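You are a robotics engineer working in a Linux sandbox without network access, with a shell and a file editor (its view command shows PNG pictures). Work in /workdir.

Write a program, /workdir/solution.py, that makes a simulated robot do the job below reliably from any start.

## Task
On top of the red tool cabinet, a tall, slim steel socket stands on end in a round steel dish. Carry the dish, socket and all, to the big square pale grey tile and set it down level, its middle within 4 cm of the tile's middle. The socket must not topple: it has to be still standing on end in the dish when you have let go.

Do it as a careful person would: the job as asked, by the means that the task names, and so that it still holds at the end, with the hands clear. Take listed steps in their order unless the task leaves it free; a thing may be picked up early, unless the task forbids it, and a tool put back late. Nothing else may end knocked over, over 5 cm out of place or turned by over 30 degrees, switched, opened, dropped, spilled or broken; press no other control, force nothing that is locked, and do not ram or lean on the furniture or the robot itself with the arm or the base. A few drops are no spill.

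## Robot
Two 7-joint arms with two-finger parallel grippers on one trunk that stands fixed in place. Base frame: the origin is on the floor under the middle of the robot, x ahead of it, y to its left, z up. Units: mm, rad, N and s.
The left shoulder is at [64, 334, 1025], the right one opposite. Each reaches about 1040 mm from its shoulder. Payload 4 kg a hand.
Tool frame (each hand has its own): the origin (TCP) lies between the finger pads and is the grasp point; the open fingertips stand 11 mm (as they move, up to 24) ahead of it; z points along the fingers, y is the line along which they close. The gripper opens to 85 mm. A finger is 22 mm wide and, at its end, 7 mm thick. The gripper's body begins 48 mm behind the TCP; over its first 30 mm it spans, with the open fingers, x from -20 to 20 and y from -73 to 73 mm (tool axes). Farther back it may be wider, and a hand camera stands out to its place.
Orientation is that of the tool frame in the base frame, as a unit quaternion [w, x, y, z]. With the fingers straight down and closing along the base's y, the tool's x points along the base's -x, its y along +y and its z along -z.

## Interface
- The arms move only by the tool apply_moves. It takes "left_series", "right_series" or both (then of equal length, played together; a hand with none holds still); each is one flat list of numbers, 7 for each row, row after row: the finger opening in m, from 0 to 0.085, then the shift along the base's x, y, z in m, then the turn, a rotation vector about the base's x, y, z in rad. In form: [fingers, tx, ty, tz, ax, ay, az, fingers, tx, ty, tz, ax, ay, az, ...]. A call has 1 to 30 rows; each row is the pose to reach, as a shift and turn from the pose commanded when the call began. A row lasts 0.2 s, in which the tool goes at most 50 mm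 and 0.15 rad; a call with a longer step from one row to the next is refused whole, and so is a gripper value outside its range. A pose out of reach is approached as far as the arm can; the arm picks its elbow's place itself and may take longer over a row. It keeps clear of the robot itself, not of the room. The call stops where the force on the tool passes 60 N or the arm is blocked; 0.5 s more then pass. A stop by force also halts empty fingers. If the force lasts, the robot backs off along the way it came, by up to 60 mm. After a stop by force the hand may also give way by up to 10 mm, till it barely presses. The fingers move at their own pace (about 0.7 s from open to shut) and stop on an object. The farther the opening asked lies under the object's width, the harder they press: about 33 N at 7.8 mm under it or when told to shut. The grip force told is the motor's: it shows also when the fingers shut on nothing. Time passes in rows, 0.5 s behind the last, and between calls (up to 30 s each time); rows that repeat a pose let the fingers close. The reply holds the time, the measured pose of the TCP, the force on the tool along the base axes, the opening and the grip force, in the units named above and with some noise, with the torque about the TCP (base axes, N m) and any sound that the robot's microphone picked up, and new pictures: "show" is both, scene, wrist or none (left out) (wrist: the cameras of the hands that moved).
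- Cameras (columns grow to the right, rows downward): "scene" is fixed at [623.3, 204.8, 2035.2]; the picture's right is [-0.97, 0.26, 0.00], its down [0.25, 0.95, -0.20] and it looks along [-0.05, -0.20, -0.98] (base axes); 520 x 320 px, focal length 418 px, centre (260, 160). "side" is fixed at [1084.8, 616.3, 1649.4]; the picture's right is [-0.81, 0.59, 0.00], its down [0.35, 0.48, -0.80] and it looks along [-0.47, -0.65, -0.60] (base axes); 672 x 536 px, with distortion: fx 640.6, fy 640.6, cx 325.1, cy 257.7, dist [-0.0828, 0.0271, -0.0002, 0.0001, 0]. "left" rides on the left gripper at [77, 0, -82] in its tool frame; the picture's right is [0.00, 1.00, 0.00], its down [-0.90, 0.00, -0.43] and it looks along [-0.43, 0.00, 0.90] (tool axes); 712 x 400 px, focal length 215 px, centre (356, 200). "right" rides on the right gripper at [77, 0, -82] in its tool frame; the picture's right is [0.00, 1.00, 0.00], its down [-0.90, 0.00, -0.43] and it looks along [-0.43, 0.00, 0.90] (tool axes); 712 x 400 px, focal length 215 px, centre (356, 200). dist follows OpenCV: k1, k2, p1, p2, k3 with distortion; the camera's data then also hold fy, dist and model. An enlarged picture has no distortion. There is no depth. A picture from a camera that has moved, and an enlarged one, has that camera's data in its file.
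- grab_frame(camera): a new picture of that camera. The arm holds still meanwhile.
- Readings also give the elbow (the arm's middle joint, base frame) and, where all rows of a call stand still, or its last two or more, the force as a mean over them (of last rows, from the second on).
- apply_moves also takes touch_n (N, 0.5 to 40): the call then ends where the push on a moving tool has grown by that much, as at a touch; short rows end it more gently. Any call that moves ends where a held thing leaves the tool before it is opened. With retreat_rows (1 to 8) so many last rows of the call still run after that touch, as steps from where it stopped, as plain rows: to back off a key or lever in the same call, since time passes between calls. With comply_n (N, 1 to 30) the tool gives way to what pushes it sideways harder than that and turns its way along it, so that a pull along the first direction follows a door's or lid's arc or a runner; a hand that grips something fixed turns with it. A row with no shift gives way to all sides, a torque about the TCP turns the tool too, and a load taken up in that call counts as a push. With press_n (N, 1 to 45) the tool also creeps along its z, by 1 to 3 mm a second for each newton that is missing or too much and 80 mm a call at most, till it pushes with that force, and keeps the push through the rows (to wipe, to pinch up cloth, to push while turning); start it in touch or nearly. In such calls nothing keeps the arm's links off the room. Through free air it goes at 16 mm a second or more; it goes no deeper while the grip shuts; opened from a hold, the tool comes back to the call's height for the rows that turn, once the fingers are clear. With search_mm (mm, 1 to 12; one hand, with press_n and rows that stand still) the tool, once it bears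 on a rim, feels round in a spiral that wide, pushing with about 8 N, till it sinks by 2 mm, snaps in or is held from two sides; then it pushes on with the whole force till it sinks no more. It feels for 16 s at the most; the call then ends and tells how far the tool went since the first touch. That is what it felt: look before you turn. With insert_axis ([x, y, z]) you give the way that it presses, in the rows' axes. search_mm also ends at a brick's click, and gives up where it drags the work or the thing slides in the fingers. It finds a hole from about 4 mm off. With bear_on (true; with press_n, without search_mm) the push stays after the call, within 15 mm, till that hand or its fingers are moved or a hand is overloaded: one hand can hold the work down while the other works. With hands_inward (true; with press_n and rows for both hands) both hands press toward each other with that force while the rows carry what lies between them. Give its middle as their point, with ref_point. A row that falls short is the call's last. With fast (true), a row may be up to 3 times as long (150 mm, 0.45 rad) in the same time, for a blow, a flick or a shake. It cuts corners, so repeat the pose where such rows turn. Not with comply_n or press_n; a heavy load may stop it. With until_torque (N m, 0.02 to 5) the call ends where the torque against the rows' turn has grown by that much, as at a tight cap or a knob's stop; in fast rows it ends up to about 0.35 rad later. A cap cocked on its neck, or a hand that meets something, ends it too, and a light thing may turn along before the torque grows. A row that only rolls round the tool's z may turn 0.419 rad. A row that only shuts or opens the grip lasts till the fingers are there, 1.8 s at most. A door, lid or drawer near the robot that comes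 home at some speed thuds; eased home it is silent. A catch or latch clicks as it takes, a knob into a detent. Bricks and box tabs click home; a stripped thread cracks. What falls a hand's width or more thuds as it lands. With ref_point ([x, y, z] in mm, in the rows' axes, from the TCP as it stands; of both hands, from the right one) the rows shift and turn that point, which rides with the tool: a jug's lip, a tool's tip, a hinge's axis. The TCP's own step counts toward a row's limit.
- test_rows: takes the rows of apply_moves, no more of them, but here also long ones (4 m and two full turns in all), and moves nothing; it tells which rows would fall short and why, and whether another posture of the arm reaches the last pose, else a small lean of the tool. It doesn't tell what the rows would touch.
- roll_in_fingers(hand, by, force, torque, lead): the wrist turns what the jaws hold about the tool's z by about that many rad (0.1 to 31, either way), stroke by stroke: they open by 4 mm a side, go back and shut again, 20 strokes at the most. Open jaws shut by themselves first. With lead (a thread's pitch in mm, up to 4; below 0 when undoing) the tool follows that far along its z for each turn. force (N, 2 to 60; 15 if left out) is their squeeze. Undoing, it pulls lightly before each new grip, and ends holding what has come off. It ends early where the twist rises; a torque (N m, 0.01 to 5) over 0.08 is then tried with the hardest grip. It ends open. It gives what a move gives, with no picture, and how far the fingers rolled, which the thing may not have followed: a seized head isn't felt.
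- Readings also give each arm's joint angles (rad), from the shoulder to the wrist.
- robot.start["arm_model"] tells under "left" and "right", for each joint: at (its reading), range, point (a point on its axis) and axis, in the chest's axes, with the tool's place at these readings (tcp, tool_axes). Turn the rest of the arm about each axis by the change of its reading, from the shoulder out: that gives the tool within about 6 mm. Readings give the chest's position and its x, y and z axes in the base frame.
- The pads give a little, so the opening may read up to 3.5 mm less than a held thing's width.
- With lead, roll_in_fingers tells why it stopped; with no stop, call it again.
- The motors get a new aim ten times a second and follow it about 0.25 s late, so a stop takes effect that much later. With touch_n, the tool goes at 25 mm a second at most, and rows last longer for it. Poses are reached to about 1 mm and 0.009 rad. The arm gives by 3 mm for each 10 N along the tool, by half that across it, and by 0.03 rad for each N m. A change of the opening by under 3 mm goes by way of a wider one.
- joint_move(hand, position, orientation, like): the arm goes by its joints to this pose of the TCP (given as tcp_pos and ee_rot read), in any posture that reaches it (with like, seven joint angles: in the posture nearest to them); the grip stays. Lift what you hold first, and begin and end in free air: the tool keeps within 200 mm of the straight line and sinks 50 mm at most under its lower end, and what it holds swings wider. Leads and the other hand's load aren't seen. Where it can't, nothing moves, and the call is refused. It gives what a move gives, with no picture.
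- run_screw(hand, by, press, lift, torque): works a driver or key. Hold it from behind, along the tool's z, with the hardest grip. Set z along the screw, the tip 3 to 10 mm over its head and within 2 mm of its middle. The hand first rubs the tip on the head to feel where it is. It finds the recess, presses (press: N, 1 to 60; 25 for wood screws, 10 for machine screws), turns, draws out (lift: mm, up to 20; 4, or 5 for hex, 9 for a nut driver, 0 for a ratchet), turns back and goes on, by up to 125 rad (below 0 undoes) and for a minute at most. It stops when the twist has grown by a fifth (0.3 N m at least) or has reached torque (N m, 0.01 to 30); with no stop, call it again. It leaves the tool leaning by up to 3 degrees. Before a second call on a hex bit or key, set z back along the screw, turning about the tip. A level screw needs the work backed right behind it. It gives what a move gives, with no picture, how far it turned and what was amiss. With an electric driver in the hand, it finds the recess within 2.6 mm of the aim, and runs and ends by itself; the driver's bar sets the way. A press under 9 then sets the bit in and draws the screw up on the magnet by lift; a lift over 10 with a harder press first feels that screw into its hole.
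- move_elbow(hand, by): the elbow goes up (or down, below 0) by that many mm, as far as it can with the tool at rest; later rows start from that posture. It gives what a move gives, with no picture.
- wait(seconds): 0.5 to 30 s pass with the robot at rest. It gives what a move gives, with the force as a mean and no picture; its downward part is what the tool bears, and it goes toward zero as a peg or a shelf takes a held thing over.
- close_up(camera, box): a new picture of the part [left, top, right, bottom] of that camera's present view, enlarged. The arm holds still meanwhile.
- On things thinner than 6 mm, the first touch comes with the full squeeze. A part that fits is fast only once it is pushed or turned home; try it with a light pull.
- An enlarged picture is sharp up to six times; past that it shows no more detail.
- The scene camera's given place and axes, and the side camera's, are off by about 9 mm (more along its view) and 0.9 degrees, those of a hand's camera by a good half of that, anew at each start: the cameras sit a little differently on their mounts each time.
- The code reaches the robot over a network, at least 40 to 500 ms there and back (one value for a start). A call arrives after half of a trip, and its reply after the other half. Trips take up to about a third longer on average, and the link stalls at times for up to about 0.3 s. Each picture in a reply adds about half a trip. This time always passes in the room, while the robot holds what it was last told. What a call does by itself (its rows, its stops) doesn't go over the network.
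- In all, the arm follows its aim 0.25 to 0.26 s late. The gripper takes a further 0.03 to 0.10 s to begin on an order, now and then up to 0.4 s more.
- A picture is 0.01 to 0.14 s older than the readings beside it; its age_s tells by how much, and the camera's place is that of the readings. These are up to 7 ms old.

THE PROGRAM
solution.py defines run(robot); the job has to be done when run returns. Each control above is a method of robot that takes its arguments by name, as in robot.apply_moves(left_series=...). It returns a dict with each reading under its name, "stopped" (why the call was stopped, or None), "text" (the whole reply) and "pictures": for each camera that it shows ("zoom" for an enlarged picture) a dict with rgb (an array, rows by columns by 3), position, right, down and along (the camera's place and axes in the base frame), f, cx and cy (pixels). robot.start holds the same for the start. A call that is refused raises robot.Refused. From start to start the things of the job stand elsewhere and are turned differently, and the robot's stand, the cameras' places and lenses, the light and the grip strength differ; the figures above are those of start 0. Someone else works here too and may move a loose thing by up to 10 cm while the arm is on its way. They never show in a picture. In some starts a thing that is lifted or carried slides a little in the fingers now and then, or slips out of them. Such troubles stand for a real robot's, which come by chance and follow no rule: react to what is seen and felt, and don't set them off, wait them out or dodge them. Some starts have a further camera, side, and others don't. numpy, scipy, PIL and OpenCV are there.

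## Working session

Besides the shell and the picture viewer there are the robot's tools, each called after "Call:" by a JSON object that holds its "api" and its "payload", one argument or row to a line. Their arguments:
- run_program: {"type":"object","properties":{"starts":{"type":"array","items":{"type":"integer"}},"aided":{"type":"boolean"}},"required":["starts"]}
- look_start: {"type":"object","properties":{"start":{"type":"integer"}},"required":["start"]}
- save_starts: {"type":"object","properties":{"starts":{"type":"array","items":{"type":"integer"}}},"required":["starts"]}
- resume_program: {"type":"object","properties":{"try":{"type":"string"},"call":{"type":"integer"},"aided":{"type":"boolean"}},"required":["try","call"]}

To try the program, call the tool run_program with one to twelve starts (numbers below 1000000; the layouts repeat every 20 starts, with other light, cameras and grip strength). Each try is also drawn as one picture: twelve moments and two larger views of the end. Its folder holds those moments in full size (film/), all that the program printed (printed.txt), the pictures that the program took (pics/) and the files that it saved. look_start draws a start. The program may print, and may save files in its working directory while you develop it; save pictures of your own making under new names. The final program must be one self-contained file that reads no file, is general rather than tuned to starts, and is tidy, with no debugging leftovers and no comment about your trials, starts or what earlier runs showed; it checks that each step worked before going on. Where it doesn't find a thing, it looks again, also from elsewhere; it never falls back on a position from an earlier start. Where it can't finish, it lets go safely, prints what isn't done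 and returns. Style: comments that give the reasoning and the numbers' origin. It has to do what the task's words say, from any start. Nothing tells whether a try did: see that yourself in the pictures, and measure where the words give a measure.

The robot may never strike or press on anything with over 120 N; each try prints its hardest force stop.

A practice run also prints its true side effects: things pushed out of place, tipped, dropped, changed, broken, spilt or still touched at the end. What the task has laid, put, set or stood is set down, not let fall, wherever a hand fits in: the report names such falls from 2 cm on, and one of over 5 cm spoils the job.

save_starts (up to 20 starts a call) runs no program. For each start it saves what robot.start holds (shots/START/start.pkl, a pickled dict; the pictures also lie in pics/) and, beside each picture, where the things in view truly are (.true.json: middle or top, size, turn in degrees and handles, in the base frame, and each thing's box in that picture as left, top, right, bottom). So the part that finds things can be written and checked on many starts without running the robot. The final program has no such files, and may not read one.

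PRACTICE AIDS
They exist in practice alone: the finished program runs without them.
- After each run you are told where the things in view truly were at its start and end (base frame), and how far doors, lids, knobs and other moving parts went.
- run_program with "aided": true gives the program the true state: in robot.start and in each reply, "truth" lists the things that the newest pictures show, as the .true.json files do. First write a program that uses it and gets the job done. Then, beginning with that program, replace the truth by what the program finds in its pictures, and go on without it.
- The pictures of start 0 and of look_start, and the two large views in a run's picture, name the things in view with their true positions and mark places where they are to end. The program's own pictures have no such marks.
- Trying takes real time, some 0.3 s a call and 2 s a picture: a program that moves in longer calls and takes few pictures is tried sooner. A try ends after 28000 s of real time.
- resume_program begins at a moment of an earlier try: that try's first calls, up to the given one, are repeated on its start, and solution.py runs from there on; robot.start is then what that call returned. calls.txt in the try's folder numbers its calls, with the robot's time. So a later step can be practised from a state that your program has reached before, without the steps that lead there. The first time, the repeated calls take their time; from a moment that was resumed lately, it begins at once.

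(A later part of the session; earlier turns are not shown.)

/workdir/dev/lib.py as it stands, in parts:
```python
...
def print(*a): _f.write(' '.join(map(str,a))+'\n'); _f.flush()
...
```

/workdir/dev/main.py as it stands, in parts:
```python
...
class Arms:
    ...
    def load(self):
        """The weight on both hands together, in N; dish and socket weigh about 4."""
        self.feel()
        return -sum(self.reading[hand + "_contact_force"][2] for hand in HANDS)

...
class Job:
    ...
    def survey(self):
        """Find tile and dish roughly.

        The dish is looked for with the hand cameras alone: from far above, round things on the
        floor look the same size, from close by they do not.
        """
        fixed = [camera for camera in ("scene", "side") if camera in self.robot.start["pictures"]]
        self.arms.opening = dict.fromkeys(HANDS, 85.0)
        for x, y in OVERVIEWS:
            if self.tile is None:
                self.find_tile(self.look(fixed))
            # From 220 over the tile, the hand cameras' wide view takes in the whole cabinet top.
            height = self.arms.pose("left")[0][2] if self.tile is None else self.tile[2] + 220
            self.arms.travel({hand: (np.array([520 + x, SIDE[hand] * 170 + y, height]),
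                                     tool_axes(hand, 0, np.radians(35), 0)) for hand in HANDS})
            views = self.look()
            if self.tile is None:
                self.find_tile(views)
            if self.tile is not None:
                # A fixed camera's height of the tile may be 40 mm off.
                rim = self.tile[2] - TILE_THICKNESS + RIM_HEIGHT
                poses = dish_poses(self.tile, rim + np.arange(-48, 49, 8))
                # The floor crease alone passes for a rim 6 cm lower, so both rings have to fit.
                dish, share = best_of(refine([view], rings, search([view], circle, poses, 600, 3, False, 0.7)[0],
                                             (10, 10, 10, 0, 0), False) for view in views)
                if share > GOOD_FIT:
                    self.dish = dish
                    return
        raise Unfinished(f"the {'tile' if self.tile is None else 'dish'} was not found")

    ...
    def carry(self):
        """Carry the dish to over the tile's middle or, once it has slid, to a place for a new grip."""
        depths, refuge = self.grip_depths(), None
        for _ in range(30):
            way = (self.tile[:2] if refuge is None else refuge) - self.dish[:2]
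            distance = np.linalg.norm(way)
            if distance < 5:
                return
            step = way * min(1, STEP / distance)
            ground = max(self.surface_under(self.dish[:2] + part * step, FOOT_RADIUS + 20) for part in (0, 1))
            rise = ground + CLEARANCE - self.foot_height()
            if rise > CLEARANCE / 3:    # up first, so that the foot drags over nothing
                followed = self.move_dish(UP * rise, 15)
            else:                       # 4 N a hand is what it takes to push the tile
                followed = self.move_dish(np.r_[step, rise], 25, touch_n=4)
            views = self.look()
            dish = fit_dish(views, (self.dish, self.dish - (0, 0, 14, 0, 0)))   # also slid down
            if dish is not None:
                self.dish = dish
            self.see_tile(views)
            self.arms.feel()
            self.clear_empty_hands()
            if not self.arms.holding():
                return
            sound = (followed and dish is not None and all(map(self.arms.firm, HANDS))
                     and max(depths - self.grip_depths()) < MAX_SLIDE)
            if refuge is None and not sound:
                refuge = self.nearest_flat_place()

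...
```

```bash
cd /workdir && python - <<'E'
p='dev/main.py'; s=open(p).read()
def rep(old,new):
    global s
    assert s.count(old)==1,old
    s=s.replace(old,new)
rep('''            else:                       # 4 N a hand is what it takes to push the tile
''','''            else:                       # stop at a snag, before friction lets the 2 kg tile go
''')
rep('''            ground = max(self.surface_under''','''            # The foot keeps its clearance over all that it may pass; 20 allows for a poor view.
            ground = max(self.surface_under''')
rep('''                # A fixed camera's height of the tile may be 40 mm off.
''','''                # From a metre away, one pixel in the tile's width is 8 mm in its height; allow six.
''')
open(p,'w').write(s)
E
awk 'length>120' dev/main.py; python -m pyflakes dev/main.py 2>&1 | head; sed -n 1,70p dev/main.py; sed -n '/def reach_down/,$p' dev/main.py
```

```text
python3.13: No module named pyflakes
"""Carry a steel dish, with a socket standing in it, to the middle of a tile.

The socket tips at about 20 degrees (28 mm wide, 74 mm tall), and a dish pinched at one
side can swing that far in the fingers. So the dish is carried like a tray: each hand
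pinches the wall on its own side, and both move as one, low and slowly. The hand cameras
watch the dish at every step; if it slides in the fingers it is put down and gripped anew.

Lengths are in mm and angles in rad, in the base frame. A dish pose is the middle of the rim
and the tilt about x and y; a tile pose is the middle of its top face and its turn about z.
"""
import cv2
import numpy as np
from scipy.optimize import least_squares
from scipy.spatial.transform import Rotation

HANDS = ("left", "right")
SIDE = {"left": 1.0, "right": -1.0}
UP = np.array([0.0, 0.0, 1.0])

# Measured sizes of the things. Their places and heights come from the pictures.
RIM_RADIUS = 75.3               # outer edge of the dish's rolled rim
RIM_HEIGHT = 42.5               # over the underside of the foot
FLOOR_RADIUS = 64.3             # the crease between the dish's floor and wall,
FLOOR_DEPTH = 29.0              # and its depth under the rim
FOOT_RADIUS = 45.0
WALL_SLANT = np.radians(20)     # outward from the vertical
MOUTH_RADIUS = 11.5             # the hexagonal hole in the socket's top,
MOUTH_HEIGHT = 46.0             # and its height over the rim
TILE_SIDE = 300.0
TILE_THICKNESS = 9.0

# From the robot's description and arm model.
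SHOULDER = np.array([64.0, 334.0, 0.0])     # the left one, from the chest
WRIST_TO_TCP = 309.5
STRETCH = 690.0                 # shoulder to wrist; 40 short of a straight arm
FOREARM = 315.0
TIP_AHEAD = 24.0                # shut fingertips, ahead of the TCP
FINGER_HALF_WIDTH = 11.0
ROW_TIME = 0.2
TRAVEL_SPEED = 150.0            # eased, these two peak at 47 mm and 0.14 rad a row,
TURN_SPEED = 0.45               # just inside the limits of 50 mm and 0.15 rad
MOUNT_DOUBT = np.array([4.0, 4.0, 7.0, 0.01, 0.01, 0.01])   # a hand camera's place and turn

# How the job is done.
GRIP_RADIUS = 74.3              # where the middle of the wall meets the rim's plane
GRIP_DEPTH = 25.4               # fingertips down the wall: 5 short of the floor
OPENING = 26.0                  # 11 to spare on either side of the wall
HOVER = 100.0                   # over the grip: the fingertips clear the socket by 25
CLEARANCE = 12.0                # under the foot: a slip on one side tips the dish by 6 degrees
STEP = 45.0                     # between two looks; no snag can shift the tile by 5 cm
MAX_SLIDE = 8.0                 # a third of the grip's depth
FIRM_GRIP = 10.0                # N, a third of the nominal squeeze
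LEVEL = np.radians(3.5)         # a sixth of the socket's tipping angle
GOOD_FIT = 0.55                 # share of the dish's two rings on an edge; one alone gives 0.5
TOLERANCE = 25.0                # of the 40 allowed; the rest is left for errors of measure

# Shifts (x, y) of the hands' overview of the cabinet, for looking again from elsewhere.
OVERVIEWS = ((0, 0), (90, 110), (90, -110), (150, 0))
# Views of the dish as (lean, slant, roll) in degrees and the hand's offset to its own side.
# They turn the tool about all three axes, which tells a camera's offset from the dish's.
VIEWINGS = ((15, 0, 0, 115), (30, 20, 40, 55), (30, 20, -40, 55), (55, 20, 0, 90))


class Unfinished(Exception):
    """The job cannot be finished; the message says what is amiss."""


# ---------------------------------------------------------------- shapes

def turn(vector):
    def reach_down(self):
        """Bring the fingers down astride the wall, with a look at each stage."""
        heading, lean = self.choose_approach()

        def poses(height):
            return {hand: raised(grip_pose(hand, self.dish, heading, lean), height) for hand in HANDS}

        def dish_stayed(views):
            aim = self.dish
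            return self.see_dish(views) and np.linalg.norm(self.dish[:3] - aim[:3]) < 4

        self.arms.opening = dict.fromkeys(HANDS, OPENING)
        for height in (HOVER, HOVER / 2):
            self.arms.travel(poses(height))
            views = self.look()
            if not dish_stayed(views):
                return False
            self.see_tile(views)
        # Open, the outer finger hangs lower, so the last 3 mm wait till it has half shut.
        # A touch of 3 N is less than it takes to tip the dish.
        if self.arms.move(poses(3), 25, touch_n=3) or not dish_stayed(self.look()):
            return False
        self.arms.set_fingers(12)
        return not self.arms.move(poses(0), 10) and self.arms.miss(poses(0)) < 4

    def pinch(self):
        """Shut in stages, as a sudden squeeze jolts the socket; a slack grip is taken again."""
        for opening in (9, 6, 0):
            self.arms.set_fingers(opening)
        for hand in HANDS * 2:
            if not self.arms.firm(hand):
                for opening in (9, 0):
                    self.arms.set_fingers(opening, [hand])
        return all(map(self.arms.firm, HANDS))

    # Carrying

    def grip_depths(self):
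        """How far under the rim's plane each TCP is."""
        normal = turn(tilt_of(self.dish))[:, 2]
        return np.array([(self.dish[:3] - self.arms.pose(hand)[0]) @ normal for hand in HANDS])

    def move_dish(self, shift, speed, **options):
        """Move both hands as one body, and turn a tilted dish back to level on the way.

        Gives False if an arm fell short without having touched anything.
        """
        tilt = tilt_of(self.dish)
        back = -tilt if np.linalg.norm(tilt) > LEVEL else 0 * tilt
        middle, before = self.dish[:3], {hand: self.arms.pose(hand) for hand in HANDS}
        targets = {hand: (middle + shift + turn(back) @ (position - middle), turn(back) @ axes)
                   for hand, (position, axes) in before.items()}
        stopped = self.arms.move(targets, speed, **options)
        # A call may end early, so the dish is reckoned from how far the hands really went.
        went = np.mean([self.arms.pose(hand)[0] - before[hand][0] for hand in HANDS], axis=0)
        self.dish = self.dish + (*went, *back[:2])
        return bool(stopped) or self.arms.miss(targets) < 10

    def nearest_flat_place(self):
        """The nearest place on the route where the dish would not stand across the tile's edge."""
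        way = self.tile[:2] - self.dish[:2]
        places = (self.dish[:2] + length * way / (np.linalg.norm(way) + 1e-9)
                  for length in sorted(range(-200, 201, 5), key=abs))
        return next(place for place in places if not -20 < edge_distance(self.tile, place) < FOOT_RADIUS + 10)

    def carry(self):
        """Carry the dish to over the tile's middle or, once it has slid, to a place for a new grip."""
        depths, refuge = self.grip_depths(), None
        for _ in range(30):
            way = (self.tile[:2] if refuge is None else refuge) - self.dish[:2]
            distance = np.linalg.norm(way)
            if distance < 5:
                return
            step = way * min(1, STEP / distance)
            # The foot keeps its clearance over all that it may pass; 20 allows for a poor view.
            ground = max(self.surface_under(self.dish[:2] + part * step, FOOT_RADIUS + 20) for part in (0, 1))
            rise = ground + CLEARANCE - self.foot_height()
            if rise > CLEARANCE / 3:    # up first, so that the foot drags over nothing
                followed = self.move_dish(UP * rise, 15)
            else:                       # stop at a snag, before friction lets the 2 kg tile go
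                followed = self.move_dish(np.r_[step, rise], 25, touch_n=4)
            views = self.look()
            dish = fit_dish(views, (self.dish, self.dish - (0, 0, 14, 0, 0)))   # also slid down
            if dish is not None:
                self.dish = dish
            self.see_tile(views)
            self.arms.feel()
            self.clear_empty_hands()
            if not self.arms.holding():
                return
            sound = (followed and dish is not None and all(map(self.arms.firm, HANDS))
                     and max(depths - self.grip_depths()) < MAX_SLIDE)
            if refuge is None and not sound:
                refuge = self.nearest_flat_place()

    def clear_empty_hands(self):
        """A hand that lost the wall rises, lest the rim strike it as the dish is levelled."""
        for hand in HANDS:
            if self.arms.opening[hand] == 0 and hand not in self.arms.holding():
                self.arms.move({hand: raised(self.arms.pose(hand), RIM_HEIGHT)}, 60)
                self.arms.set_fingers(OPENING, [hand])

    # Letting go

    def let_go(self):
        """Lower the dish until the hands bear no weight; only then open them and rise."""
        if self.arms.holding():
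            gap = self.foot_height() - self.surface_under(self.dish)
            self.move_dish(-UP * max(gap - 1, 0), 10, touch_n=4)
            for _ in range(30):
                if self.arms.load() < 0:
                    break
                # The arms give so much that 2 mm past the touch press with only about 4 N.
                self.move_dish(-UP * 2, 8)
        self.release()

    def release(self):
        """Open in stages, so that any strain between the hands eases off gently, and rise."""
        for opening in (9, 12, OPENING):
            self.arms.set_fingers(opening, [hand for hand in HANDS if self.arms.opening[hand] < opening])
        poses = {hand: self.arms.pose(hand) for hand in HANDS}
        self.arms.move({hand: raised(pose, max(self.dish[2] + HOVER - pose[0][2], 0))
                        for hand, pose in poses.items()}, 60)


def run(robot):
    job = Job(robot)
    try:
        job.carry_out()
    except (Unfinished, robot.Refused) as trouble:
        print(f"Not done: {trouble}.")
        if job.dish is not None:
            job.let_go()
    else:
        print(f"The dish stands {np.linalg.norm(job.dish[:2] - job.tile[:2]):.0f} mm from the tile's middle, "
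              "with the socket on end.")
```

```bash
cd /workdir && sed -i "s/one pixel in the tile's width is 8 mm in its height; allow six\./one pixel in the tile's width is 9 mm in its height; allow five./" dev/main.py && cp dev/main.py solution.py && python -c "import ast;ast.parse(open('/workdir/solution.py').read())" && grep -n "allow five" solution.py
```

```text
495:                # From a metre away, one pixel in the tile's width is 9 mm in its height; allow five.
```

Call:
{"api": "run_program", "payload": {
  "starts": [100,101,102,103,104,105,106,107,108,109,110,111]
}}

```text
start 100: the program ran to its end; ended at 124 s after 87 calls; force stops 0; side effects: none; picture: runs/016_start100/film.png
truly, at the start (base frame, mm): steel parts dish middle [707.0, 230.0, 981.0], turned -90.0 degrees; glazed floor tile middle [740.0, -80.0, 964.0], turned 119.0 degrees; deep socket middle [707.0, 230.0, 1011.0], turned -90.0 degrees
truly, at the end (base frame, mm): steel parts dish middle [739.0, -82.0, 990.0], turned -88.0 degrees; glazed floor tile middle [740.0, -80.0, 964.0], turned 119.0 degrees; deep socket middle [739.0, -82.0, 1020.0], turned -88.0 degrees; top tool cabinet drawer middle [644.0, 0.0, 852.0], slid to 0.0 (shut 0.0, open 375.0); wood offcut middle [927.0, 200.0, 970.0], turned -90.0 degrees
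truly, parts that move: top tool cabinet drawer slides from 0 (shut) to 375 (open) mm: 0 at the start, 0 to 0 on the way, 0 at the end; second tool cabinet drawer slides from 0 (shut) to 375 (open) mm: 0 at the start, 0 to 0 on the way, 0 at the end; vice jaw slides from 0 (shut) to 80 (open) mm: 0 at the start, 0 to 0 on the way, 0 at the end; third tool cabinet drawer slides from 0 (shut) to 375 (open) mm: 0 at the start, 0 to 0 on the way, 0 at the end
The dish stands 2 mm from the tile's middle, with the socket on end.

start 101: the program ran to its end; ended at 123 s after 89 calls; force stops 0; side effects: none; picture: runs/016_start101/film.png
truly, at the start (base frame, mm): steel parts dish middle [590.0, 130.0, 981.0], turned -90.0 degrees; glazed floor tile middle [696.0, -170.0, 964.0], turned 54.0 degrees; deep socket middle [590.0, 130.0, 1011.0], turned -90.0 degrees
truly, at the end (base frame, mm): steel parts dish middle [695.0, -169.0, 990.0], turned -87.0 degrees; glazed floor tile middle [696.0, -170.0, 964.0], turned 54.0 degrees; deep socket middle [695.0, -169.0, 1020.0], turned -88.0 degrees; top tool cabinet drawer middle [594.0, -100.0, 852.0], slid to 0.0 (shut 0.0, open 375.0); wood offcut middle [810.0, 100.0, 970.0], turned -90.0 degrees
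truly, parts that move: top tool cabinet drawer slides from 0 (shut) to 375 (open) mm: 0 at the start, 0 to 0 on the way, 0 at the end; vice jaw slides from 0 (shut) to 80 (open) mm: 0 at the start, 0 to 0 on the way, 0 at the end; second tool cabinet drawer slides from 0 (shut) to 375 (open) mm: 0 at the start, 0 to 0 on the way, 0 at the end
The dish stands 1 mm from the tile's middle, with the socket on end.

start 102: the program ran to its end; ended at 162 s after 121 calls; force stops 0; side effects: none; picture: runs/016_start102/film.png
truly, at the start (base frame, mm): steel parts dish middle [536.0, 130.0, 981.0], turned -90.0 degrees; glazed floor tile middle [653.0, -197.0, 964.0], turned 34.0 degrees; deep socket middle [536.0, 130.0, 1011.0], turned -90.0 degrees; top tool cabinet drawer middle [544.0, -100.0, 852.0], slid to 0.0 (shut 0.0, open 375.0)
truly, at the end (base frame, mm): steel parts dish middle [652.0, -193.0, 990.0], turned -88.0 degrees; glazed floor tile middle [653.0, -197.0, 964.0], turned 34.0 degrees; deep socket middle [652.0, -194.0, 1020.0], turned -88.0 degrees; top tool cabinet drawer middle [544.0, -100.0, 852.0], slid to 0.0 (shut 0.0, open 375.0); wood offcut middle [756.0, 100.0, 970.0], turned -90.0 degrees
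truly, parts that move: top tool cabinet drawer slides from 0 (shut) to 375 (open) mm: 0 at the start, 0 to 0 on the way, 0 at the end; vice jaw slides from 0 (shut) to 80 (open) mm: 0 at the start, 0 to 0 on the way, 0 at the end; vice screw bar turns from 0 (shut) to 200 (open) degrees: 0 at the start, 0 to 0 on the way, 0 at the end
The dish stands 4 mm from the tile's middle, with the socket on end.

start 103: the program ran to its end; ended at 129 s after 93 calls; force stops 0; side effects: none; picture: runs/016_start103/film.png
truly, at the start (base frame, mm): steel parts dish middle [653.0, 180.0, 981.0], turned -90.0 degrees; glazed floor tile middle [704.0, -117.0, 964.0], turned -98.0 degrees; deep socket middle [653.0, 180.0, 1011.0], turned -90.0 degrees
truly, at the end (base frame, mm): steel parts dish middle [704.0, -118.0, 990.0], turned -88.0 degrees; glazed floor tile middle [704.0, -117.0, 964.0], turned -98.0 degrees; deep socket middle [704.0, -118.0, 1020.0], turned -88.0 degrees; top tool cabinet drawer middle [644.0, -50.0, 852.0], slid to 0.0 (shut 0.0, open 375.0); wood offcut middle [873.0, 150.0, 970.0], turned -90.0 degrees
truly, parts that move: top tool cabinet drawer slides from 0 (shut) to 375 (open) mm: 0 at the start, 0 to 0 on the way, 0 at the end; vice jaw slides from 0 (shut) to 80 (open) mm: 0 at the start, 0 to 0 on the way, 0 at the end; second tool cabinet drawer slides from 0 (shut) to 375 (open) mm: 0 at the start, 0 to 0 on the way, 0 at the end; vice screw bar turns from 0 (shut) to 200 (open) degrees: 0 at the start, 0 to 0 on the way, 0 at the end
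The dish stands 1 mm from the tile's middle, with the socket on end.

start 104: the program ran to its end; ended at 125 s after 83 calls; force stops 0; side effects: none; picture: runs/016_start104/film.png
truly, at the start (base frame, mm): steel parts dish middle [630.0, 278.0, 981.0], turned -90.0 degrees; glazed floor tile middle [733.0, 14.0, 964.0], turned -8.0 degrees; vice screw bar middle [315.0, 740.0, 986.0], turned to 0.0 degrees (shut 0.0, open 200.0); vice jaw middle [390.0, 740.0, 1010.0], slid to 0.0 (shut 0.0, open 80.0); top tool cabinet drawer middle [594.0, 0.0, 852.0], slid to 0.0 (shut 0.0, open 375.0)
truly, at the end (base frame, mm): steel parts dish middle [734.0, 14.0, 990.0], turned -88.0 degrees; glazed floor tile middle [733.0, 14.0, 964.0], turned -8.0 degrees; deep socket middle [734.0, 14.0, 1020.0], turned -88.0 degrees; wood offcut middle [850.0, 248.0, 970.0], turned -90.0 degrees; top tool cabinet drawer middle [594.0, 0.0, 852.0], slid to 0.0 (shut 0.0, open 375.0)
truly, parts that move: vice screw bar turns from 0 (shut) to 200 (open) degrees: 0 at the start, 0 to 0 on the way, 0 at the end; vice jaw slides from 0 (shut) to 80 (open) mm: 0 at the start, 0 to 0 on the way, 0 at the end; top tool cabinet drawer slides from 0 (shut) to 375 (open) mm: 0 at the start, 0 to 0 on the way, 0 at the end; second tool cabinet drawer slides from 0 (shut) to 375 (open) mm: 0 at the start, 0 to 0 on the way, 0 at the end
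The dish stands 2 mm from the tile's middle, with the socket on end.

start 105: the program ran to its end; ended at 217 s after 123 calls; force stops 0; side effects: none; picture: runs/016_start105/film.png
truly, at the start (base frame, mm): steel parts dish middle [598.0, 180.0, 981.0], turned -90.0 degrees; glazed floor tile middle [638.0, -210.0, 964.0], turned -90.0 degrees; vice jaw middle [390.0, 690.0, 1010.0], slid to 0.0 (shut 0.0, open 80.0); vice screw bar middle [315.0, 690.0, 986.0], turned to 0.0 degrees (shut 0.0, open 200.0); top tool cabinet drawer middle [594.0, -50.0, 852.0], slid to 0.0 (shut 0.0, open 375.0)
truly, at the end (base frame, mm): steel parts dish middle [636.0, -205.0, 990.0], turned -89.0 degrees; glazed floor tile middle [638.0, -210.0, 964.0], turned -90.0 degrees; deep socket middle [638.0, -205.0, 1020.0], turned -88.0 degrees; top tool cabinet drawer middle [594.0, -50.0, 852.0], slid to 0.0 (shut 0.0, open 375.0)
truly, parts that move: vice jaw slides from 0 (shut) to 80 (open) mm: 0 at the start, 0 to 0 on the way, 0 at the end; vice screw bar turns from 0 (shut) to 200 (open) degrees: 0 at the start, 0 to 0 on the way, 0 at the end; top tool cabinet drawer slides from 0 (shut) to 375 (open) mm: 0 at the start, 0 to 0 on the way, 0 at the end
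The dish stands 5 mm from the tile's middle, with the socket on end.

start 106: the program ran to its end; ended at 170 s after 91 calls; force stops 0; side effects: none; picture: runs/016_start106/film.png
truly, at the start (base frame, mm): steel parts dish middle [733.0, 180.0, 981.0], turned -90.0 degrees; glazed floor tile middle [743.0, -179.0, 964.0], turned -103.0 degrees; vice screw bar middle [365.0, 690.0, 986.0], turned to 0.0 degrees (shut 0.0, open 200.0); vice jaw middle [440.0, 690.0, 1010.0], slid to 0.0 (shut 0.0, open 80.0)
truly, at the end (base frame, mm): steel parts dish middle [743.0, -178.0, 990.0], turned -90.0 degrees; glazed floor tile middle [743.0, -179.0, 964.0], turned -103.0 degrees; deep socket middle [743.0, -178.0, 1020.0], turned -90.0 degrees; top tool cabinet drawer middle [644.0, -50.0, 852.0], slid to 0.0 (shut 0.0, open 375.0)
truly, parts that move: vice screw bar turns from 0 (shut) to 200 (open) degrees: 0 at the start, 0 to 0 on the way, 0 at the end; vice jaw slides from 0 (shut) to 80 (open) mm: 0 at the start, 0 to 0 on the way, 0 at the end; top tool cabinet drawer slides from 0 (shut) to 375 (open) mm: 0 at the start, 0 to 0 on the way, 0 at the end
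The dish stands 1 mm from the tile's middle, with the socket on end.

start 107: the program ran to its end; ended at 139 s after 87 calls; force stops 0; side effects: none; picture: runs/016_start107/film.png
truly, at the start (base frame, mm): steel parts dish middle [699.0, 180.0, 981.0], turned -90.0 degrees; glazed floor tile middle [720.0, -132.0, 964.0], turned 176.0 degrees; vice screw bar middle [365.0, 690.0, 986.0], turned to 0.0 degrees (shut 0.0, open 200.0); vice jaw middle [440.0, 690.0, 1010.0], slid to 0.0 (shut 0.0, open 80.0)
truly, at the end (base frame, mm): steel parts dish middle [718.0, -133.0, 990.0], turned -92.0 degrees; glazed floor tile middle [720.0, -132.0, 964.0], turned 176.0 degrees; deep socket middle [719.0, -133.0, 1020.0], turned -93.0 degrees; top tool cabinet drawer middle [644.0, -50.0, 852.0], slid to 0.0 (shut 0.0, open 375.0); wood offcut middle [919.0, 150.0, 970.0], turned -90.0 degrees
truly, parts that move: vice screw bar turns from 0 (shut) to 200 (open) degrees: 0 at the start, 0 to 0 on the way, 0 at the end; vice jaw slides from 0 (shut) to 80 (open) mm: 0 at the start, 0 to 0 on the way, 0 at the end; top tool cabinet drawer slides from 0 (shut) to 375 (open) mm: 0 at the start, 0 to 0 on the way, 0 at the end
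The dish stands 2 mm from the tile's middle, with the socket on end.

start 108: the program ran to its end; ended at 130 s after 85 calls; force stops 0; side effects: none; picture: runs/016_start108/film.png
truly, at the start (base frame, mm): steel parts dish middle [660.0, 130.0, 981.0], turned -90.0 degrees; glazed floor tile middle [662.0, -161.0, 964.0], turned -15.0 degrees; deep socket middle [660.0, 130.0, 1011.0], turned -90.0 degrees; top tool cabinet drawer middle [594.0, -100.0, 852.0], slid to 0.0 (shut 0.0, open 375.0)
truly, at the end (base frame, mm): steel parts dish middle [662.0, -160.0, 990.0], turned -91.0 degrees; glazed floor tile middle [662.0, -161.0, 964.0], turned -15.0 degrees; deep socket middle [662.0, -160.0, 1020.0], turned -91.0 degrees; top tool cabinet drawer middle [594.0, -100.0, 852.0], slid to 0.0 (shut 0.0, open 375.0)
truly, parts that move: top tool cabinet drawer slides from 0 (shut) to 375 (open) mm: 0 at the start, 0 to 0 on the way, 0 at the end; vice jaw slides from 0 (shut) to 80 (open) mm: 0 at the start, 0 to 0 on the way, 0 at the end
The dish stands 0 mm from the tile's middle, with the socket on end.

start 109: the program ran to its end; ended at 162 s after 95 calls; force stops 0; side effects: none; picture: runs/016_start109/film.png
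truly, at the start (base frame, mm): steel parts dish middle [610.0, 180.0, 981.0], turned -90.0 degrees; glazed floor tile middle [691.0, -226.0, 964.0], turned -178.0 degrees; vice jaw middle [340.0, 690.0, 1010.0], slid to 0.0 (shut 0.0, open 80.0); vice screw bar middle [265.0, 690.0, 986.0], turned to 0.0 degrees (shut 0.0, open 200.0); top tool cabinet drawer middle [544.0, -50.0, 852.0], slid to 0.0 (shut 0.0, open 375.0)
truly, at the end (base frame, mm): steel parts dish middle [689.0, -226.0, 990.0], turned -91.0 degrees; glazed floor tile middle [691.0, -226.0, 964.0], turned -178.0 degrees; deep socket middle [689.0, -226.0, 1020.0], turned -91.0 degrees; top tool cabinet drawer middle [544.0, -50.0, 852.0], slid to 0.0 (shut 0.0, open 375.0)
truly, parts that move: vice jaw slides from 0 (shut) to 80 (open) mm: 0 at the start, 0 to 0 on the way, 0 at the end; vice screw bar turns from 0 (shut) to 200 (open) degrees: 0 at the start, 0 to 0 on the way, 0 at the end; top tool cabinet drawer slides from 0 (shut) to 375 (open) mm: 0 at the start, 0 to 0 on the way, 0 at the end
The dish stands 1 mm from the tile's middle, with the socket on end.

start 110: the program ran to its end; ended at 136 s after 89 calls; force stops 0; side effects: none; picture: runs/016_start110/film.png
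truly, at the start (base frame, mm): steel parts dish middle [684.0, 180.0, 981.0], turned -90.0 degrees; glazed floor tile middle [705.0, -142.0, 964.0], turned 39.0 degrees; deep socket middle [684.0, 180.0, 1011.0], turned -90.0 degrees; top tool cabinet drawer middle [594.0, -50.0, 852.0], slid to 0.0 (shut 0.0, open 375.0)
truly, at the end (base frame, mm): steel parts dish middle [700.0, -141.0, 990.0], turned -94.0 degrees; glazed floor tile middle [705.0, -142.0, 964.0], turned 39.0 degrees; deep socket middle [703.0, -140.0, 1020.0], turned -92.0 degrees; top tool cabinet drawer middle [594.0, -50.0, 852.0], slid to 0.0 (shut 0.0, open 375.0); wood offcut middle [900.0, 150.0, 970.0], turned -90.0 degrees
truly, parts that move: top tool cabinet drawer slides from 0 (shut) to 375 (open) mm: 0 at the start, 0 to 0 on the way, 0 at the end; vice jaw slides from 0 (shut) to 80 (open) mm: 0 at the start, 0 to 0 on the way, 0 at the end
The dish stands 5 mm from the tile's middle, with the socket on end.

start 111: the program ran to its end; ended at 152 s after 91 calls; force stops 0; side effects: none; picture: runs/016_start111/film.png
truly, at the start (base frame, mm): steel parts dish middle [630.0, 176.0, 981.0], turned -90.0 degrees; glazed floor tile middle [734.0, -214.0, 964.0], turned 104.0 degrees; vice jaw middle [390.0, 640.0, 1010.0], slid to 0.0 (shut 0.0, open 80.0); vice screw bar middle [315.0, 640.0, 986.0], turned to 0.0 degrees (shut 0.0, open 200.0)
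truly, at the end (base frame, mm): steel parts dish middle [734.0, -212.0, 990.0], turned -94.0 degrees; glazed floor tile middle [734.0, -214.0, 964.0], turned 104.0 degrees; deep socket middle [734.0, -212.0, 1020.0], turned -94.0 degrees; top tool cabinet drawer middle [594.0, -100.0, 852.0], slid to 0.0 (shut 0.0, open 375.0); wood offcut middle [850.0, 146.0, 970.0], turned -90.0 degrees
truly, parts that move: vice jaw slides from 0 (shut) to 80 (open) mm: 0 at the start, 0 to 0 on the way, 0 at the end; vice screw bar turns from 0 (shut) to 200 (open) degrees: 0 at the start, 0 to 0 on the way, 0 at the end; top tool cabinet drawer slides from 0 (shut) to 375 (open) mm: 0 at the start, 0 to 0 on the way, 0 at the end
The dish stands 2 mm from the tile's middle, with the socket on end.
```

View /workdir/runs/016_start105/film.png

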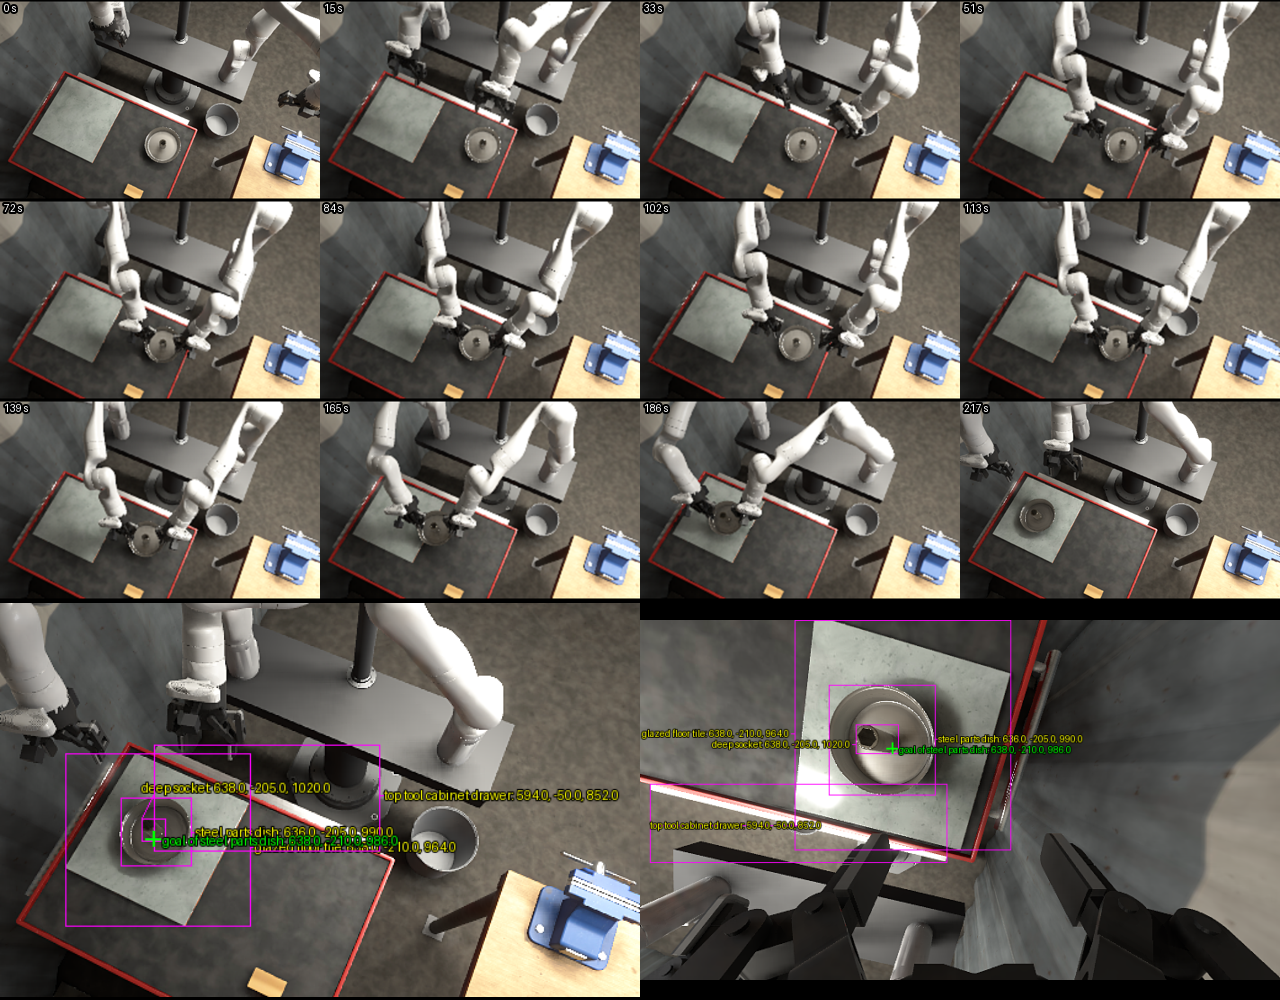

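```bash
cd /workdir && ls runs/016_start105 && grep -v grab_frame runs/016_start105/calls.txt | cut -c1-150 | sed -n '12,45p'; ls runs/016_start105/pics | head -3; ls runs/016_start105/pics | wc -l
```

```text
calls.txt
film
film.png
pics
printed.txt
solution.py
30 67.1 s apply_moves
31 68.8 s apply_moves
32 70.3 s apply_moves
33 72.0 s apply_moves
36 75.9 s wait
37 78.6 s apply_moves
40 82.7 s wait
41 84.4 s apply_moves
42 85.9 s wait
43 87.2 s apply_moves
44 88.7 s wait
45 90.0 s apply_moves
46 91.5 s wait
47 92.8 s apply_moves
48 94.3 s wait
49 95.6 s apply_moves
50 97.5 s apply_moves
51 99.0 s apply_moves
52 101.7 s apply_moves
53 103.0 s apply_moves
56 107.0 s apply_moves
59 113.2 s apply_moves
62 117.5 s apply_moves
63 119.0 s apply_moves
64 120.9 s apply_moves
65 122.6 s apply_moves
66 124.1 s apply_moves
67 125.8 s apply_moves
70 130.0 s wait
71 131.3 s apply_moves
74 135.5 s wait
75 138.7 s apply_moves
78 142.7 s wait
79 145.9 s apply_moves
000_left.json
000_left.png
000_right.json
112
```

Call:
{"api": "run_program", "payload": {
  "starts": [112,113,114,115,116,117,118,119,120,121,122,123]
}}

```text
start 112: the program ran to its end; ended at 123 s after 85 calls; force stops 0; side effects: none; picture: runs/017_start112/film.png
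truly, at the start (base frame, mm): steel parts dish middle [630.0, 221.0, 981.0], turned -90.0 degrees; glazed floor tile middle [728.0, -111.0, 964.0], turned 76.0 degrees; vice jaw middle [390.0, 690.0, 1010.0], slid to 0.0 (shut 0.0, open 80.0); vice screw bar middle [315.0, 690.0, 986.0], turned to 0.0 degrees (shut 0.0, open 200.0); top tool cabinet drawer middle [594.0, -50.0, 852.0], slid to 0.0 (shut 0.0, open 375.0)
truly, at the end (base frame, mm): steel parts dish middle [727.0, -111.0, 990.0], turned -95.0 degrees; glazed floor tile middle [728.0, -111.0, 964.0], turned 76.0 degrees; deep socket middle [727.0, -110.0, 1020.0], turned -96.0 degrees; top tool cabinet drawer middle [594.0, -50.0, 852.0], slid to 0.0 (shut 0.0, open 375.0); wood offcut middle [850.0, 191.0, 970.0], turned -90.0 degrees
truly, parts that move: vice jaw slides from 0 (shut) to 80 (open) mm: 0 at the start, 0 to 0 on the way, 0 at the end; vice screw bar turns from 0 (shut) to 200 (open) degrees: 0 at the start, 0 to 0 on the way, 0 at the end; top tool cabinet drawer slides from 0 (shut) to 375 (open) mm: 0 at the start, 0 to 0 on the way, 0 at the end; second tool cabinet drawer slides from 0 (shut) to 375 (open) mm: 0 at the start, 0 to 0 on the way, 0 at the end; third tool cabinet drawer slides from 0 (shut) to 375 (open) mm: 0 at the start, 0 to 0 on the way, 0 at the end
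The dish stands 1 mm from the tile's middle, with the socket on end.

start 113: the program ran to its end; ended at 222 s after 153 calls; force stops 0; side effects: none; picture: runs/017_start113/film.png
truly, at the start (base frame, mm): steel parts dish middle [630.0, 217.0, 981.0], turned -90.0 degrees; glazed floor tile middle [688.0, -99.0, 964.0], turned 12.0 degrees; deep socket middle [630.0, 217.0, 1011.0], turned -90.0 degrees; top tool cabinet drawer middle [594.0, -50.0, 852.0], slid to 0.0 (shut 0.0, open 375.0)
truly, at the end (base frame, mm): steel parts dish middle [687.0, -99.0, 990.0], turned -102.0 degrees; glazed floor tile middle [688.0, -99.0, 964.0], turned 12.0 degrees; deep socket middle [695.0, -102.0, 1020.0], turned -112.0 degrees; top tool cabinet drawer middle [594.0, -50.0, 852.0], slid to 0.0 (shut 0.0, open 375.0); wood offcut middle [850.0, 187.0, 970.0], turned -90.0 degrees
truly, parts that move: top tool cabinet drawer slides from 0 (shut) to 375 (open) mm: 0 at the start, 0 to 0 on the way, 0 at the end; vice jaw slides from 0 (shut) to 80 (open) mm: 0 at the start, 0 to 0 on the way, 0 at the end; vice screw bar turns from 0 (shut) to 200 (open) degrees: 0 at the start, 0 to 0 on the way, 0 at the end; second tool cabinet drawer slides from 0 (shut) to 375 (open) mm: 0 at the start, 0 to 0 on the way, 0 at the end
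The dish stands 1 mm from the tile's middle, with the socket on end.

start 114: the program ran to its end; ended at 149 s after 87 calls; force stops 0; side effects: none; picture: runs/017_start114/film.png
truly, at the start (base frame, mm): steel parts dish middle [580.0, 199.0, 981.0], turned -90.0 degrees; glazed floor tile middle [663.0, -98.0, 964.0], turned -154.0 degrees; deep socket middle [580.0, 199.0, 1011.0], turned -90.0 degrees; top tool cabinet drawer middle [544.0, -50.0, 852.0], slid to 0.0 (shut 0.0, open 375.0)
truly, at the end (base frame, mm): steel parts dish middle [662.0, -96.0, 990.0], turned -92.0 degrees; glazed floor tile middle [663.0, -98.0, 964.0], turned -154.0 degrees; deep socket middle [663.0, -96.0, 1020.0], turned -92.0 degrees; top tool cabinet drawer middle [544.0, -50.0, 852.0], slid to 0.0 (shut 0.0, open 375.0); wood offcut middle [800.0, 169.0, 970.0], turned -90.0 degrees
truly, parts that move: top tool cabinet drawer slides from 0 (shut) to 375 (open) mm: 0 at the start, 0 to 0 on the way, 0 at the end; vice jaw slides from 0 (shut) to 80 (open) mm: 0 at the start, 0 to 0 on the way, 0 at the end; vice screw bar turns from 0 (shut) to 200 (open) degrees: 0 at the start, 0 to 0 on the way, 0 at the end; second tool cabinet drawer slides from 0 (shut) to 375 (open) mm: 0 at the start, 0 to 0 on the way, 0 at the end
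The dish stands 1 mm from the tile's middle, with the socket on end.

start 115: the program ran to its end; ended at 267 s after 153 calls; force stops 0; side effects: none; picture: runs/017_start115/film.png
truly, at the start (base frame, mm): steel parts dish middle [680.0, 177.0, 981.0], turned -90.0 degrees; glazed floor tile middle [715.0, -170.0, 964.0], turned 107.0 degrees; deep socket middle [680.0, 177.0, 1011.0], turned -90.0 degrees
truly, at the end (base frame, mm): steel parts dish middle [713.0, -170.0, 990.0], turned -94.0 degrees; glazed floor tile middle [715.0, -170.0, 964.0], turned 107.0 degrees; deep socket middle [713.0, -170.0, 1020.0], turned -95.0 degrees; top tool cabinet drawer middle [644.0, -100.0, 852.0], slid to 0.0 (shut 0.0, open 375.0)
truly, parts that move: vice jaw slides from 0 (shut) to 80 (open) mm: 0 at the start, 0 to 0 on the way, 0 at the end; vice screw bar turns from 0 (shut) to 200 (open) degrees: 0 at the start, 0 to 0 on the way, 0 at the end; top tool cabinet drawer slides from 0 (shut) to 375 (open) mm: 0 at the start, 0 to 0 on the way, 0 at the end; second tool cabinet drawer slides from 0 (shut) to 375 (open) mm: 0 at the start, 0 to 0 on the way, 0 at the end
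The dish stands 1 mm from the tile's middle, with the socket on end.

start 116: the program ran to its end; ended at 132 s after 83 calls; force stops 0; side effects: none; picture: runs/017_start116/film.png
truly, at the start (base frame, mm): steel parts dish middle [580.0, 213.0, 981.0], turned -90.0 degrees; glazed floor tile middle [607.0, -62.0, 964.0], turned -82.0 degrees; deep socket middle [580.0, 213.0, 1011.0], turned -90.0 degrees; top tool cabinet drawer middle [544.0, -50.0, 852.0], slid to 0.0 (shut 0.0, open 375.0)
truly, at the end (base frame, mm): steel parts dish middle [606.0, -63.0, 990.0], turned -85.0 degrees; glazed floor tile middle [607.0, -62.0, 964.0], turned -82.0 degrees; deep socket middle [608.0, -64.0, 1020.0], turned -85.0 degrees; top tool cabinet drawer middle [544.0, -50.0, 852.0], slid to 0.0 (shut 0.0, open 375.0); wood offcut middle [800.0, 183.0, 970.0], turned -90.0 degrees
truly, parts that move: top tool cabinet drawer slides from 0 (shut) to 375 (open) mm: 0 at the start, 0 to 0 on the way, 0 at the end; vice jaw slides from 0 (shut) to 80 (open) mm: 0 at the start, 0 to 0 on the way, 0 at the end; vice screw bar turns from 0 (shut) to 200 (open) degrees: 0 at the start, 0 to 0 on the way, 0 at the end; second tool cabinet drawer slides from 0 (shut) to 375 (open) mm: 0 at the start, 0 to 0 on the way, 0 at the end
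The dish stands 1 mm from the tile's middle, with the socket on end.

start 117: the program ran to its end; ended at 144 s after 81 calls; force stops 0; side effects: none; picture: runs/017_start117/film.png
truly, at the start (base frame, mm): steel parts dish middle [580.0, 209.0, 981.0], turned -90.0 degrees; glazed floor tile middle [599.0, -54.0, 964.0], turned -84.0 degrees; deep socket middle [580.0, 209.0, 1011.0], turned -90.0 degrees; top tool cabinet drawer middle [544.0, -50.0, 852.0], slid to 0.0 (shut 0.0, open 375.0)
truly, at the end (base frame, mm): steel parts dish middle [598.0, -54.0, 990.0], turned -87.0 degrees; glazed floor tile middle [599.0, -54.0, 964.0], turned -84.0 degrees; deep socket middle [598.0, -54.0, 1020.0], turned -87.0 degrees; top tool cabinet drawer middle [544.0, -50.0, 852.0], slid to 0.0 (shut 0.0, open 375.0); wood offcut middle [800.0, 179.0, 970.0], turned -90.0 degrees
truly, parts that move: top tool cabinet drawer slides from 0 (shut) to 375 (open) mm: 0 at the start, 0 to 0 on the way, 0 at the end; vice jaw slides from 0 (shut) to 80 (open) mm: 0 at the start, 0 to 0 on the way, 0 at the end; vice screw bar turns from 0 (shut) to 200 (open) degrees: 0 at the start, 0 to 0 on the way, 0 at the end; second tool cabinet drawer slides from 0 (shut) to 375 (open) mm: 0 at the start, 0 to 0 on the way, 0 at the end
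The dish stands 0 mm from the tile's middle, with the socket on end.

start 118: the program ran to its end; ended at 124 s after 89 calls; force stops 0; side effects: none; picture: runs/017_start118/film.png
truly, at the start (base frame, mm): steel parts dish middle [660.0, 130.0, 981.0], turned -90.0 degrees; glazed floor tile middle [694.0, -222.0, 964.0], turned -163.0 degrees; deep socket middle [660.0, 130.0, 1011.0], turned -90.0 degrees; top tool cabinet drawer middle [594.0, -100.0, 852.0], slid to 0.0 (shut 0.0, open 375.0)
truly, at the end (base frame, mm): steel parts dish middle [691.0, -221.0, 990.0], turned -91.0 degrees; glazed floor tile middle [694.0, -222.0, 964.0], turned -163.0 degrees; deep socket middle [691.0, -221.0, 1020.0], turned -91.0 degrees; top tool cabinet drawer middle [594.0, -100.0, 852.0], slid to 0.0 (shut 0.0, open 375.0)
truly, parts that move: top tool cabinet drawer slides from 0 (shut) to 375 (open) mm: 0 at the start, 0 to 0 on the way, 0 at the end; vice jaw slides from 0 (shut) to 80 (open) mm: 0 at the start, 0 to 0 on the way, 0 at the end
The dish stands 2 mm from the tile's middle, with the socket on end.

start 119: the program ran to its end; ended at 123 s after 81 calls; force stops 0; side effects: none; picture: runs/017_start119/film.png
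truly, at the start (base frame, mm): steel parts dish middle [680.0, 130.0, 981.0], turned -90.0 degrees; glazed floor tile middle [664.0, -188.0, 964.0], turned 11.0 degrees; deep socket middle [680.0, 130.0, 1011.0], turned -90.0 degrees
truly, at the end (base frame, mm): steel parts dish middle [665.0, -183.0, 990.0], turned -93.0 degrees; glazed floor tile middle [664.0, -188.0, 964.0], turned 11.0 degrees; deep socket middle [665.0, -183.0, 1020.0], turned -93.0 degrees; top tool cabinet drawer middle [594.0, -100.0, 852.0], slid to 0.0 (shut 0.0, open 375.0)
truly, parts that move: vice jaw slides from 0 (shut) to 80 (open) mm: 0 at the start, 0 to 0 on the way, 0 at the end; top tool cabinet drawer slides from 0 (shut) to 375 (open) mm: 0 at the start, 0 to 0 on the way, 0 at the end
The dish stands 4 mm from the tile's middle, with the socket on end.

start 120: the program ran to its end; ended at 116 s after 81 calls; force stops 0; side effects: none; picture: runs/017_start120/film.png
truly, at the start (base frame, mm): steel parts dish middle [707.0, 230.0, 981.0], turned -90.0 degrees; glazed floor tile middle [740.0, -80.0, 964.0], turned 119.0 degrees; vice screw bar middle [365.0, 740.0, 986.0], turned to 0.0 degrees (shut 0.0, open 200.0); vice jaw middle [440.0, 740.0, 1010.0], slid to 0.0 (shut 0.0, open 80.0)
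truly, at the end (base frame, mm): steel parts dish middle [740.0, -81.0, 990.0], turned -89.0 degrees; glazed floor tile middle [740.0, -80.0, 964.0], turned 119.0 degrees; deep socket middle [740.0, -81.0, 1020.0], turned -88.0 degrees; top tool cabinet drawer middle [644.0, 0.0, 852.0], slid to 0.0 (shut 0.0, open 375.0); wood offcut middle [927.0, 200.0, 970.0], turned -90.0 degrees
truly, parts that move: vice screw bar turns from 0 (shut) to 200 (open) degrees: 0 at the start, 0 to 0 on the way, 0 at the end; vice jaw slides from 0 (shut) to 80 (open) mm: 0 at the start, 0 to 0 on the way, 0 at the end; top tool cabinet drawer slides from 0 (shut) to 375 (open) mm: 0 at the start, 0 to 0 on the way, 0 at the end; second tool cabinet drawer slides from 0 (shut) to 375 (open) mm: 0 at the start, 0 to 0 on the way, 0 at the end; third tool cabinet drawer slides from 0 (shut) to 375 (open) mm: 0 at the start, 0 to 0 on the way, 0 at the end
The dish stands 1 mm from the tile's middle, with the socket on end.

start 121: the program ran to its end; ended at 123 s after 85 calls; force stops 0; side effects: none; picture: runs/017_start121/film.png
truly, at the start (base frame, mm): steel parts dish middle [590.0, 130.0, 981.0], turned -90.0 degrees; glazed floor tile middle [696.0, -170.0, 964.0], turned 54.0 degrees; deep socket middle [590.0, 130.0, 1011.0], turned -90.0 degrees; top tool cabinet drawer middle [594.0, -100.0, 852.0], slid to 0.0 (shut 0.0, open 375.0)
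truly, at the end (base frame, mm): steel parts dish middle [696.0, -169.0, 990.0], turned -92.0 degrees; glazed floor tile middle [696.0, -170.0, 964.0], turned 54.0 degrees; deep socket middle [696.0, -169.0, 1020.0], turned -92.0 degrees; top tool cabinet drawer middle [594.0, -100.0, 852.0], slid to 0.0 (shut 0.0, open 375.0); wood offcut middle [810.0, 100.0, 970.0], turned -90.0 degrees
truly, parts that move: top tool cabinet drawer slides from 0 (shut) to 375 (open) mm: 0 at the start, 0 to 0 on the way, 0 at the end; vice jaw slides from 0 (shut) to 80 (open) mm: 0 at the start, 0 to 0 on the way, 0 at the end; second tool cabinet drawer slides from 0 (shut) to 375 (open) mm: 0 at the start, 0 to 0 on the way, 0 at the end; vice screw bar turns from 0 (shut) to 200 (open) degrees: 0 at the start, 0 to 0 on the way, 0 at the end
The dish stands 1 mm from the tile's middle, with the socket on end.

start 122: the program ran to its end; ended at 149 s after 89 calls; force stops 0; side effects: none; picture: runs/017_start122/film.png
truly, at the start (base frame, mm): steel parts dish middle [536.0, 130.0, 981.0], turned -90.0 degrees; glazed floor tile middle [653.0, -197.0, 964.0], turned 34.0 degrees; deep socket middle [536.0, 130.0, 1011.0], turned -90.0 degrees; top tool cabinet drawer middle [544.0, -100.0, 852.0], slid to 0.0 (shut 0.0, open 375.0)
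truly, at the end (base frame, mm): steel parts dish middle [654.0, -198.0, 990.0], turned -88.0 degrees; glazed floor tile middle [653.0, -197.0, 964.0], turned 34.0 degrees; deep socket middle [654.0, -198.0, 1020.0], turned -88.0 degrees; top tool cabinet drawer middle [544.0, -100.0, 852.0], slid to 0.0 (shut 0.0, open 375.0); wood offcut middle [756.0, 100.0, 970.0], turned -90.0 degrees; second tool cabinet drawer middle [544.0, -100.0, 726.0], slid to 0.0 (shut 0.0, open 375.0)
truly, parts that move: top tool cabinet drawer slides from 0 (shut) to 375 (open) mm: 0 at the start, 0 to 0 on the way, 0 at the end; vice jaw slides from 0 (shut) to 80 (open) mm: 0 at the start, 0 to 0 on the way, 0 at the end; second tool cabinet drawer slides from 0 (shut) to 375 (open) mm: 0 at the start, 0 to 0 on the way, 0 at the end; vice screw bar turns from 0 (shut) to 200 (open) degrees: 0 at the start, 0 to 0 on the way, 0 at the end; third tool cabinet drawer slides from 0 (shut) to 375 (open) mm: 0 at the start, 0 to 0 on the way, 0 at the end
The dish stands 1 mm from the tile's middle, with the socket on end.

start 123: the program ran to its end; ended at 120 s after 85 calls; force stops 0; side effects: none; picture: runs/017_start123/film.png
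truly, at the start (base frame, mm): steel parts dish middle [653.0, 180.0, 981.0], turned -90.0 degrees; glazed floor tile middle [704.0, -117.0, 964.0], turned -98.0 degrees; deep socket middle [653.0, 180.0, 1011.0], turned -90.0 degrees
truly, at the end (base frame, mm): steel parts dish middle [703.0, -116.0, 990.0], turned -91.0 degrees; glazed floor tile middle [704.0, -117.0, 964.0], turned -98.0 degrees; deep socket middle [704.0, -116.0, 1020.0], turned -91.0 degrees; top tool cabinet drawer middle [644.0, -50.0, 852.0], slid to 0.0 (shut 0.0, open 375.0); wood offcut middle [873.0, 150.0, 970.0], turned -90.0 degrees
truly, parts that move: top tool cabinet drawer slides from 0 (shut) to 375 (open) mm: 0 at the start, 0 to 0 on the way, 0 at the end; second tool cabinet drawer slides from 0 (shut) to 375 (open) mm: 0 at the start, 0 to 0 on the way, 0 at the end; vice jaw slides from 0 (shut) to 80 (open) mm: 0 at the start, 0 to 0 on the way, 0 at the end; vice screw bar turns from 0 (shut) to 200 (open) degrees: 0 at the start, 0 to 0 on the way, 0 at the end; third tool cabinet drawer slides from 0 (shut) to 375 (open) mm: 0 at the start, 0 to 0 on the way, 0 at the end
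The dish stands 1 mm from the tile's middle, with the socket on end.
```

```bash
cd /workdir && python - <<'E'
import pickle,glob,numpy as np,cv2,json
for d in sorted(glob.glob('runs/01[45]_start*')):
    L=[r for n,kw,r in pickle.load(open(d+'/log.pkl','rb')) if n=='apply_moves']
    print(d[5:],min(r['right_elbow'][1] for r in L),min(r['right_tcp_pos'][1] for r in L),max(r['left_elbow'][1] for r in L),end=' | ')
im=cv2.imread('runs/016_start105/pics/000_scene.png'); cv2.imwrite('/tmp/a.png',cv2.resize(im[:, :260],None,fx=2,fy=2))
print(open('runs/016_start105/pics/000_scene.json').read())
E
```

```text
014_start22 -504.9 -328.3 332.6 | 014_start33 -366.4 -249.8 401.2 | 014_start44 -339.7 -249.3 343.1 | 014_start52 -392.1 -250.0 336.2 | 014_start54 -371.3 -250.0 335.4 | 014_start56 -347.1 -250.2 325.0 | 014_start59 -361.3 -316.9 342.3 | 014_start60 -342.5 -250.1 418.1 | 014_start61 -384.6 -303.9 334.7 | 014_start62 -451.1 -327.6 333.9 | 014_start63 -406.5 -250.6 336.5 | 014_start64 -328.1 -250.4 328.5 | 015_start60 -335.5 -250.1 406.8 | 015_start61 -403.0 -294.2 334.7 | 015_start62 -464.4 -328.2 338.0 | 015_start63 -387.0 -250.6 336.5 | 015_start64 -328.1 -250.4 329.5 | 015_start65 -410.0 -342.0 348.4 | 015_start66 -407.5 -306.9 386.5 | 015_start67 -367.4 -260.6 387.8 | 015_start68 -373.9 -291.8 343.9 | 015_start69 -427.1 -352.0 336.4 | 015_start70 -386.0 -269.7 442.0 | 015_start71 -329.7 -249.9 338.0 | {"position": [757.8, 250.5, 2109.1], "right": [-0.4153, 0.9097, 0.0], "down": [0.859, 0.3922, -0.3293], "along": [-0.2995, -0.1367, -0.9442], "f": 426.0, "cx": 260.0, "cy": 160.0, "age_s": 0.047}
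```

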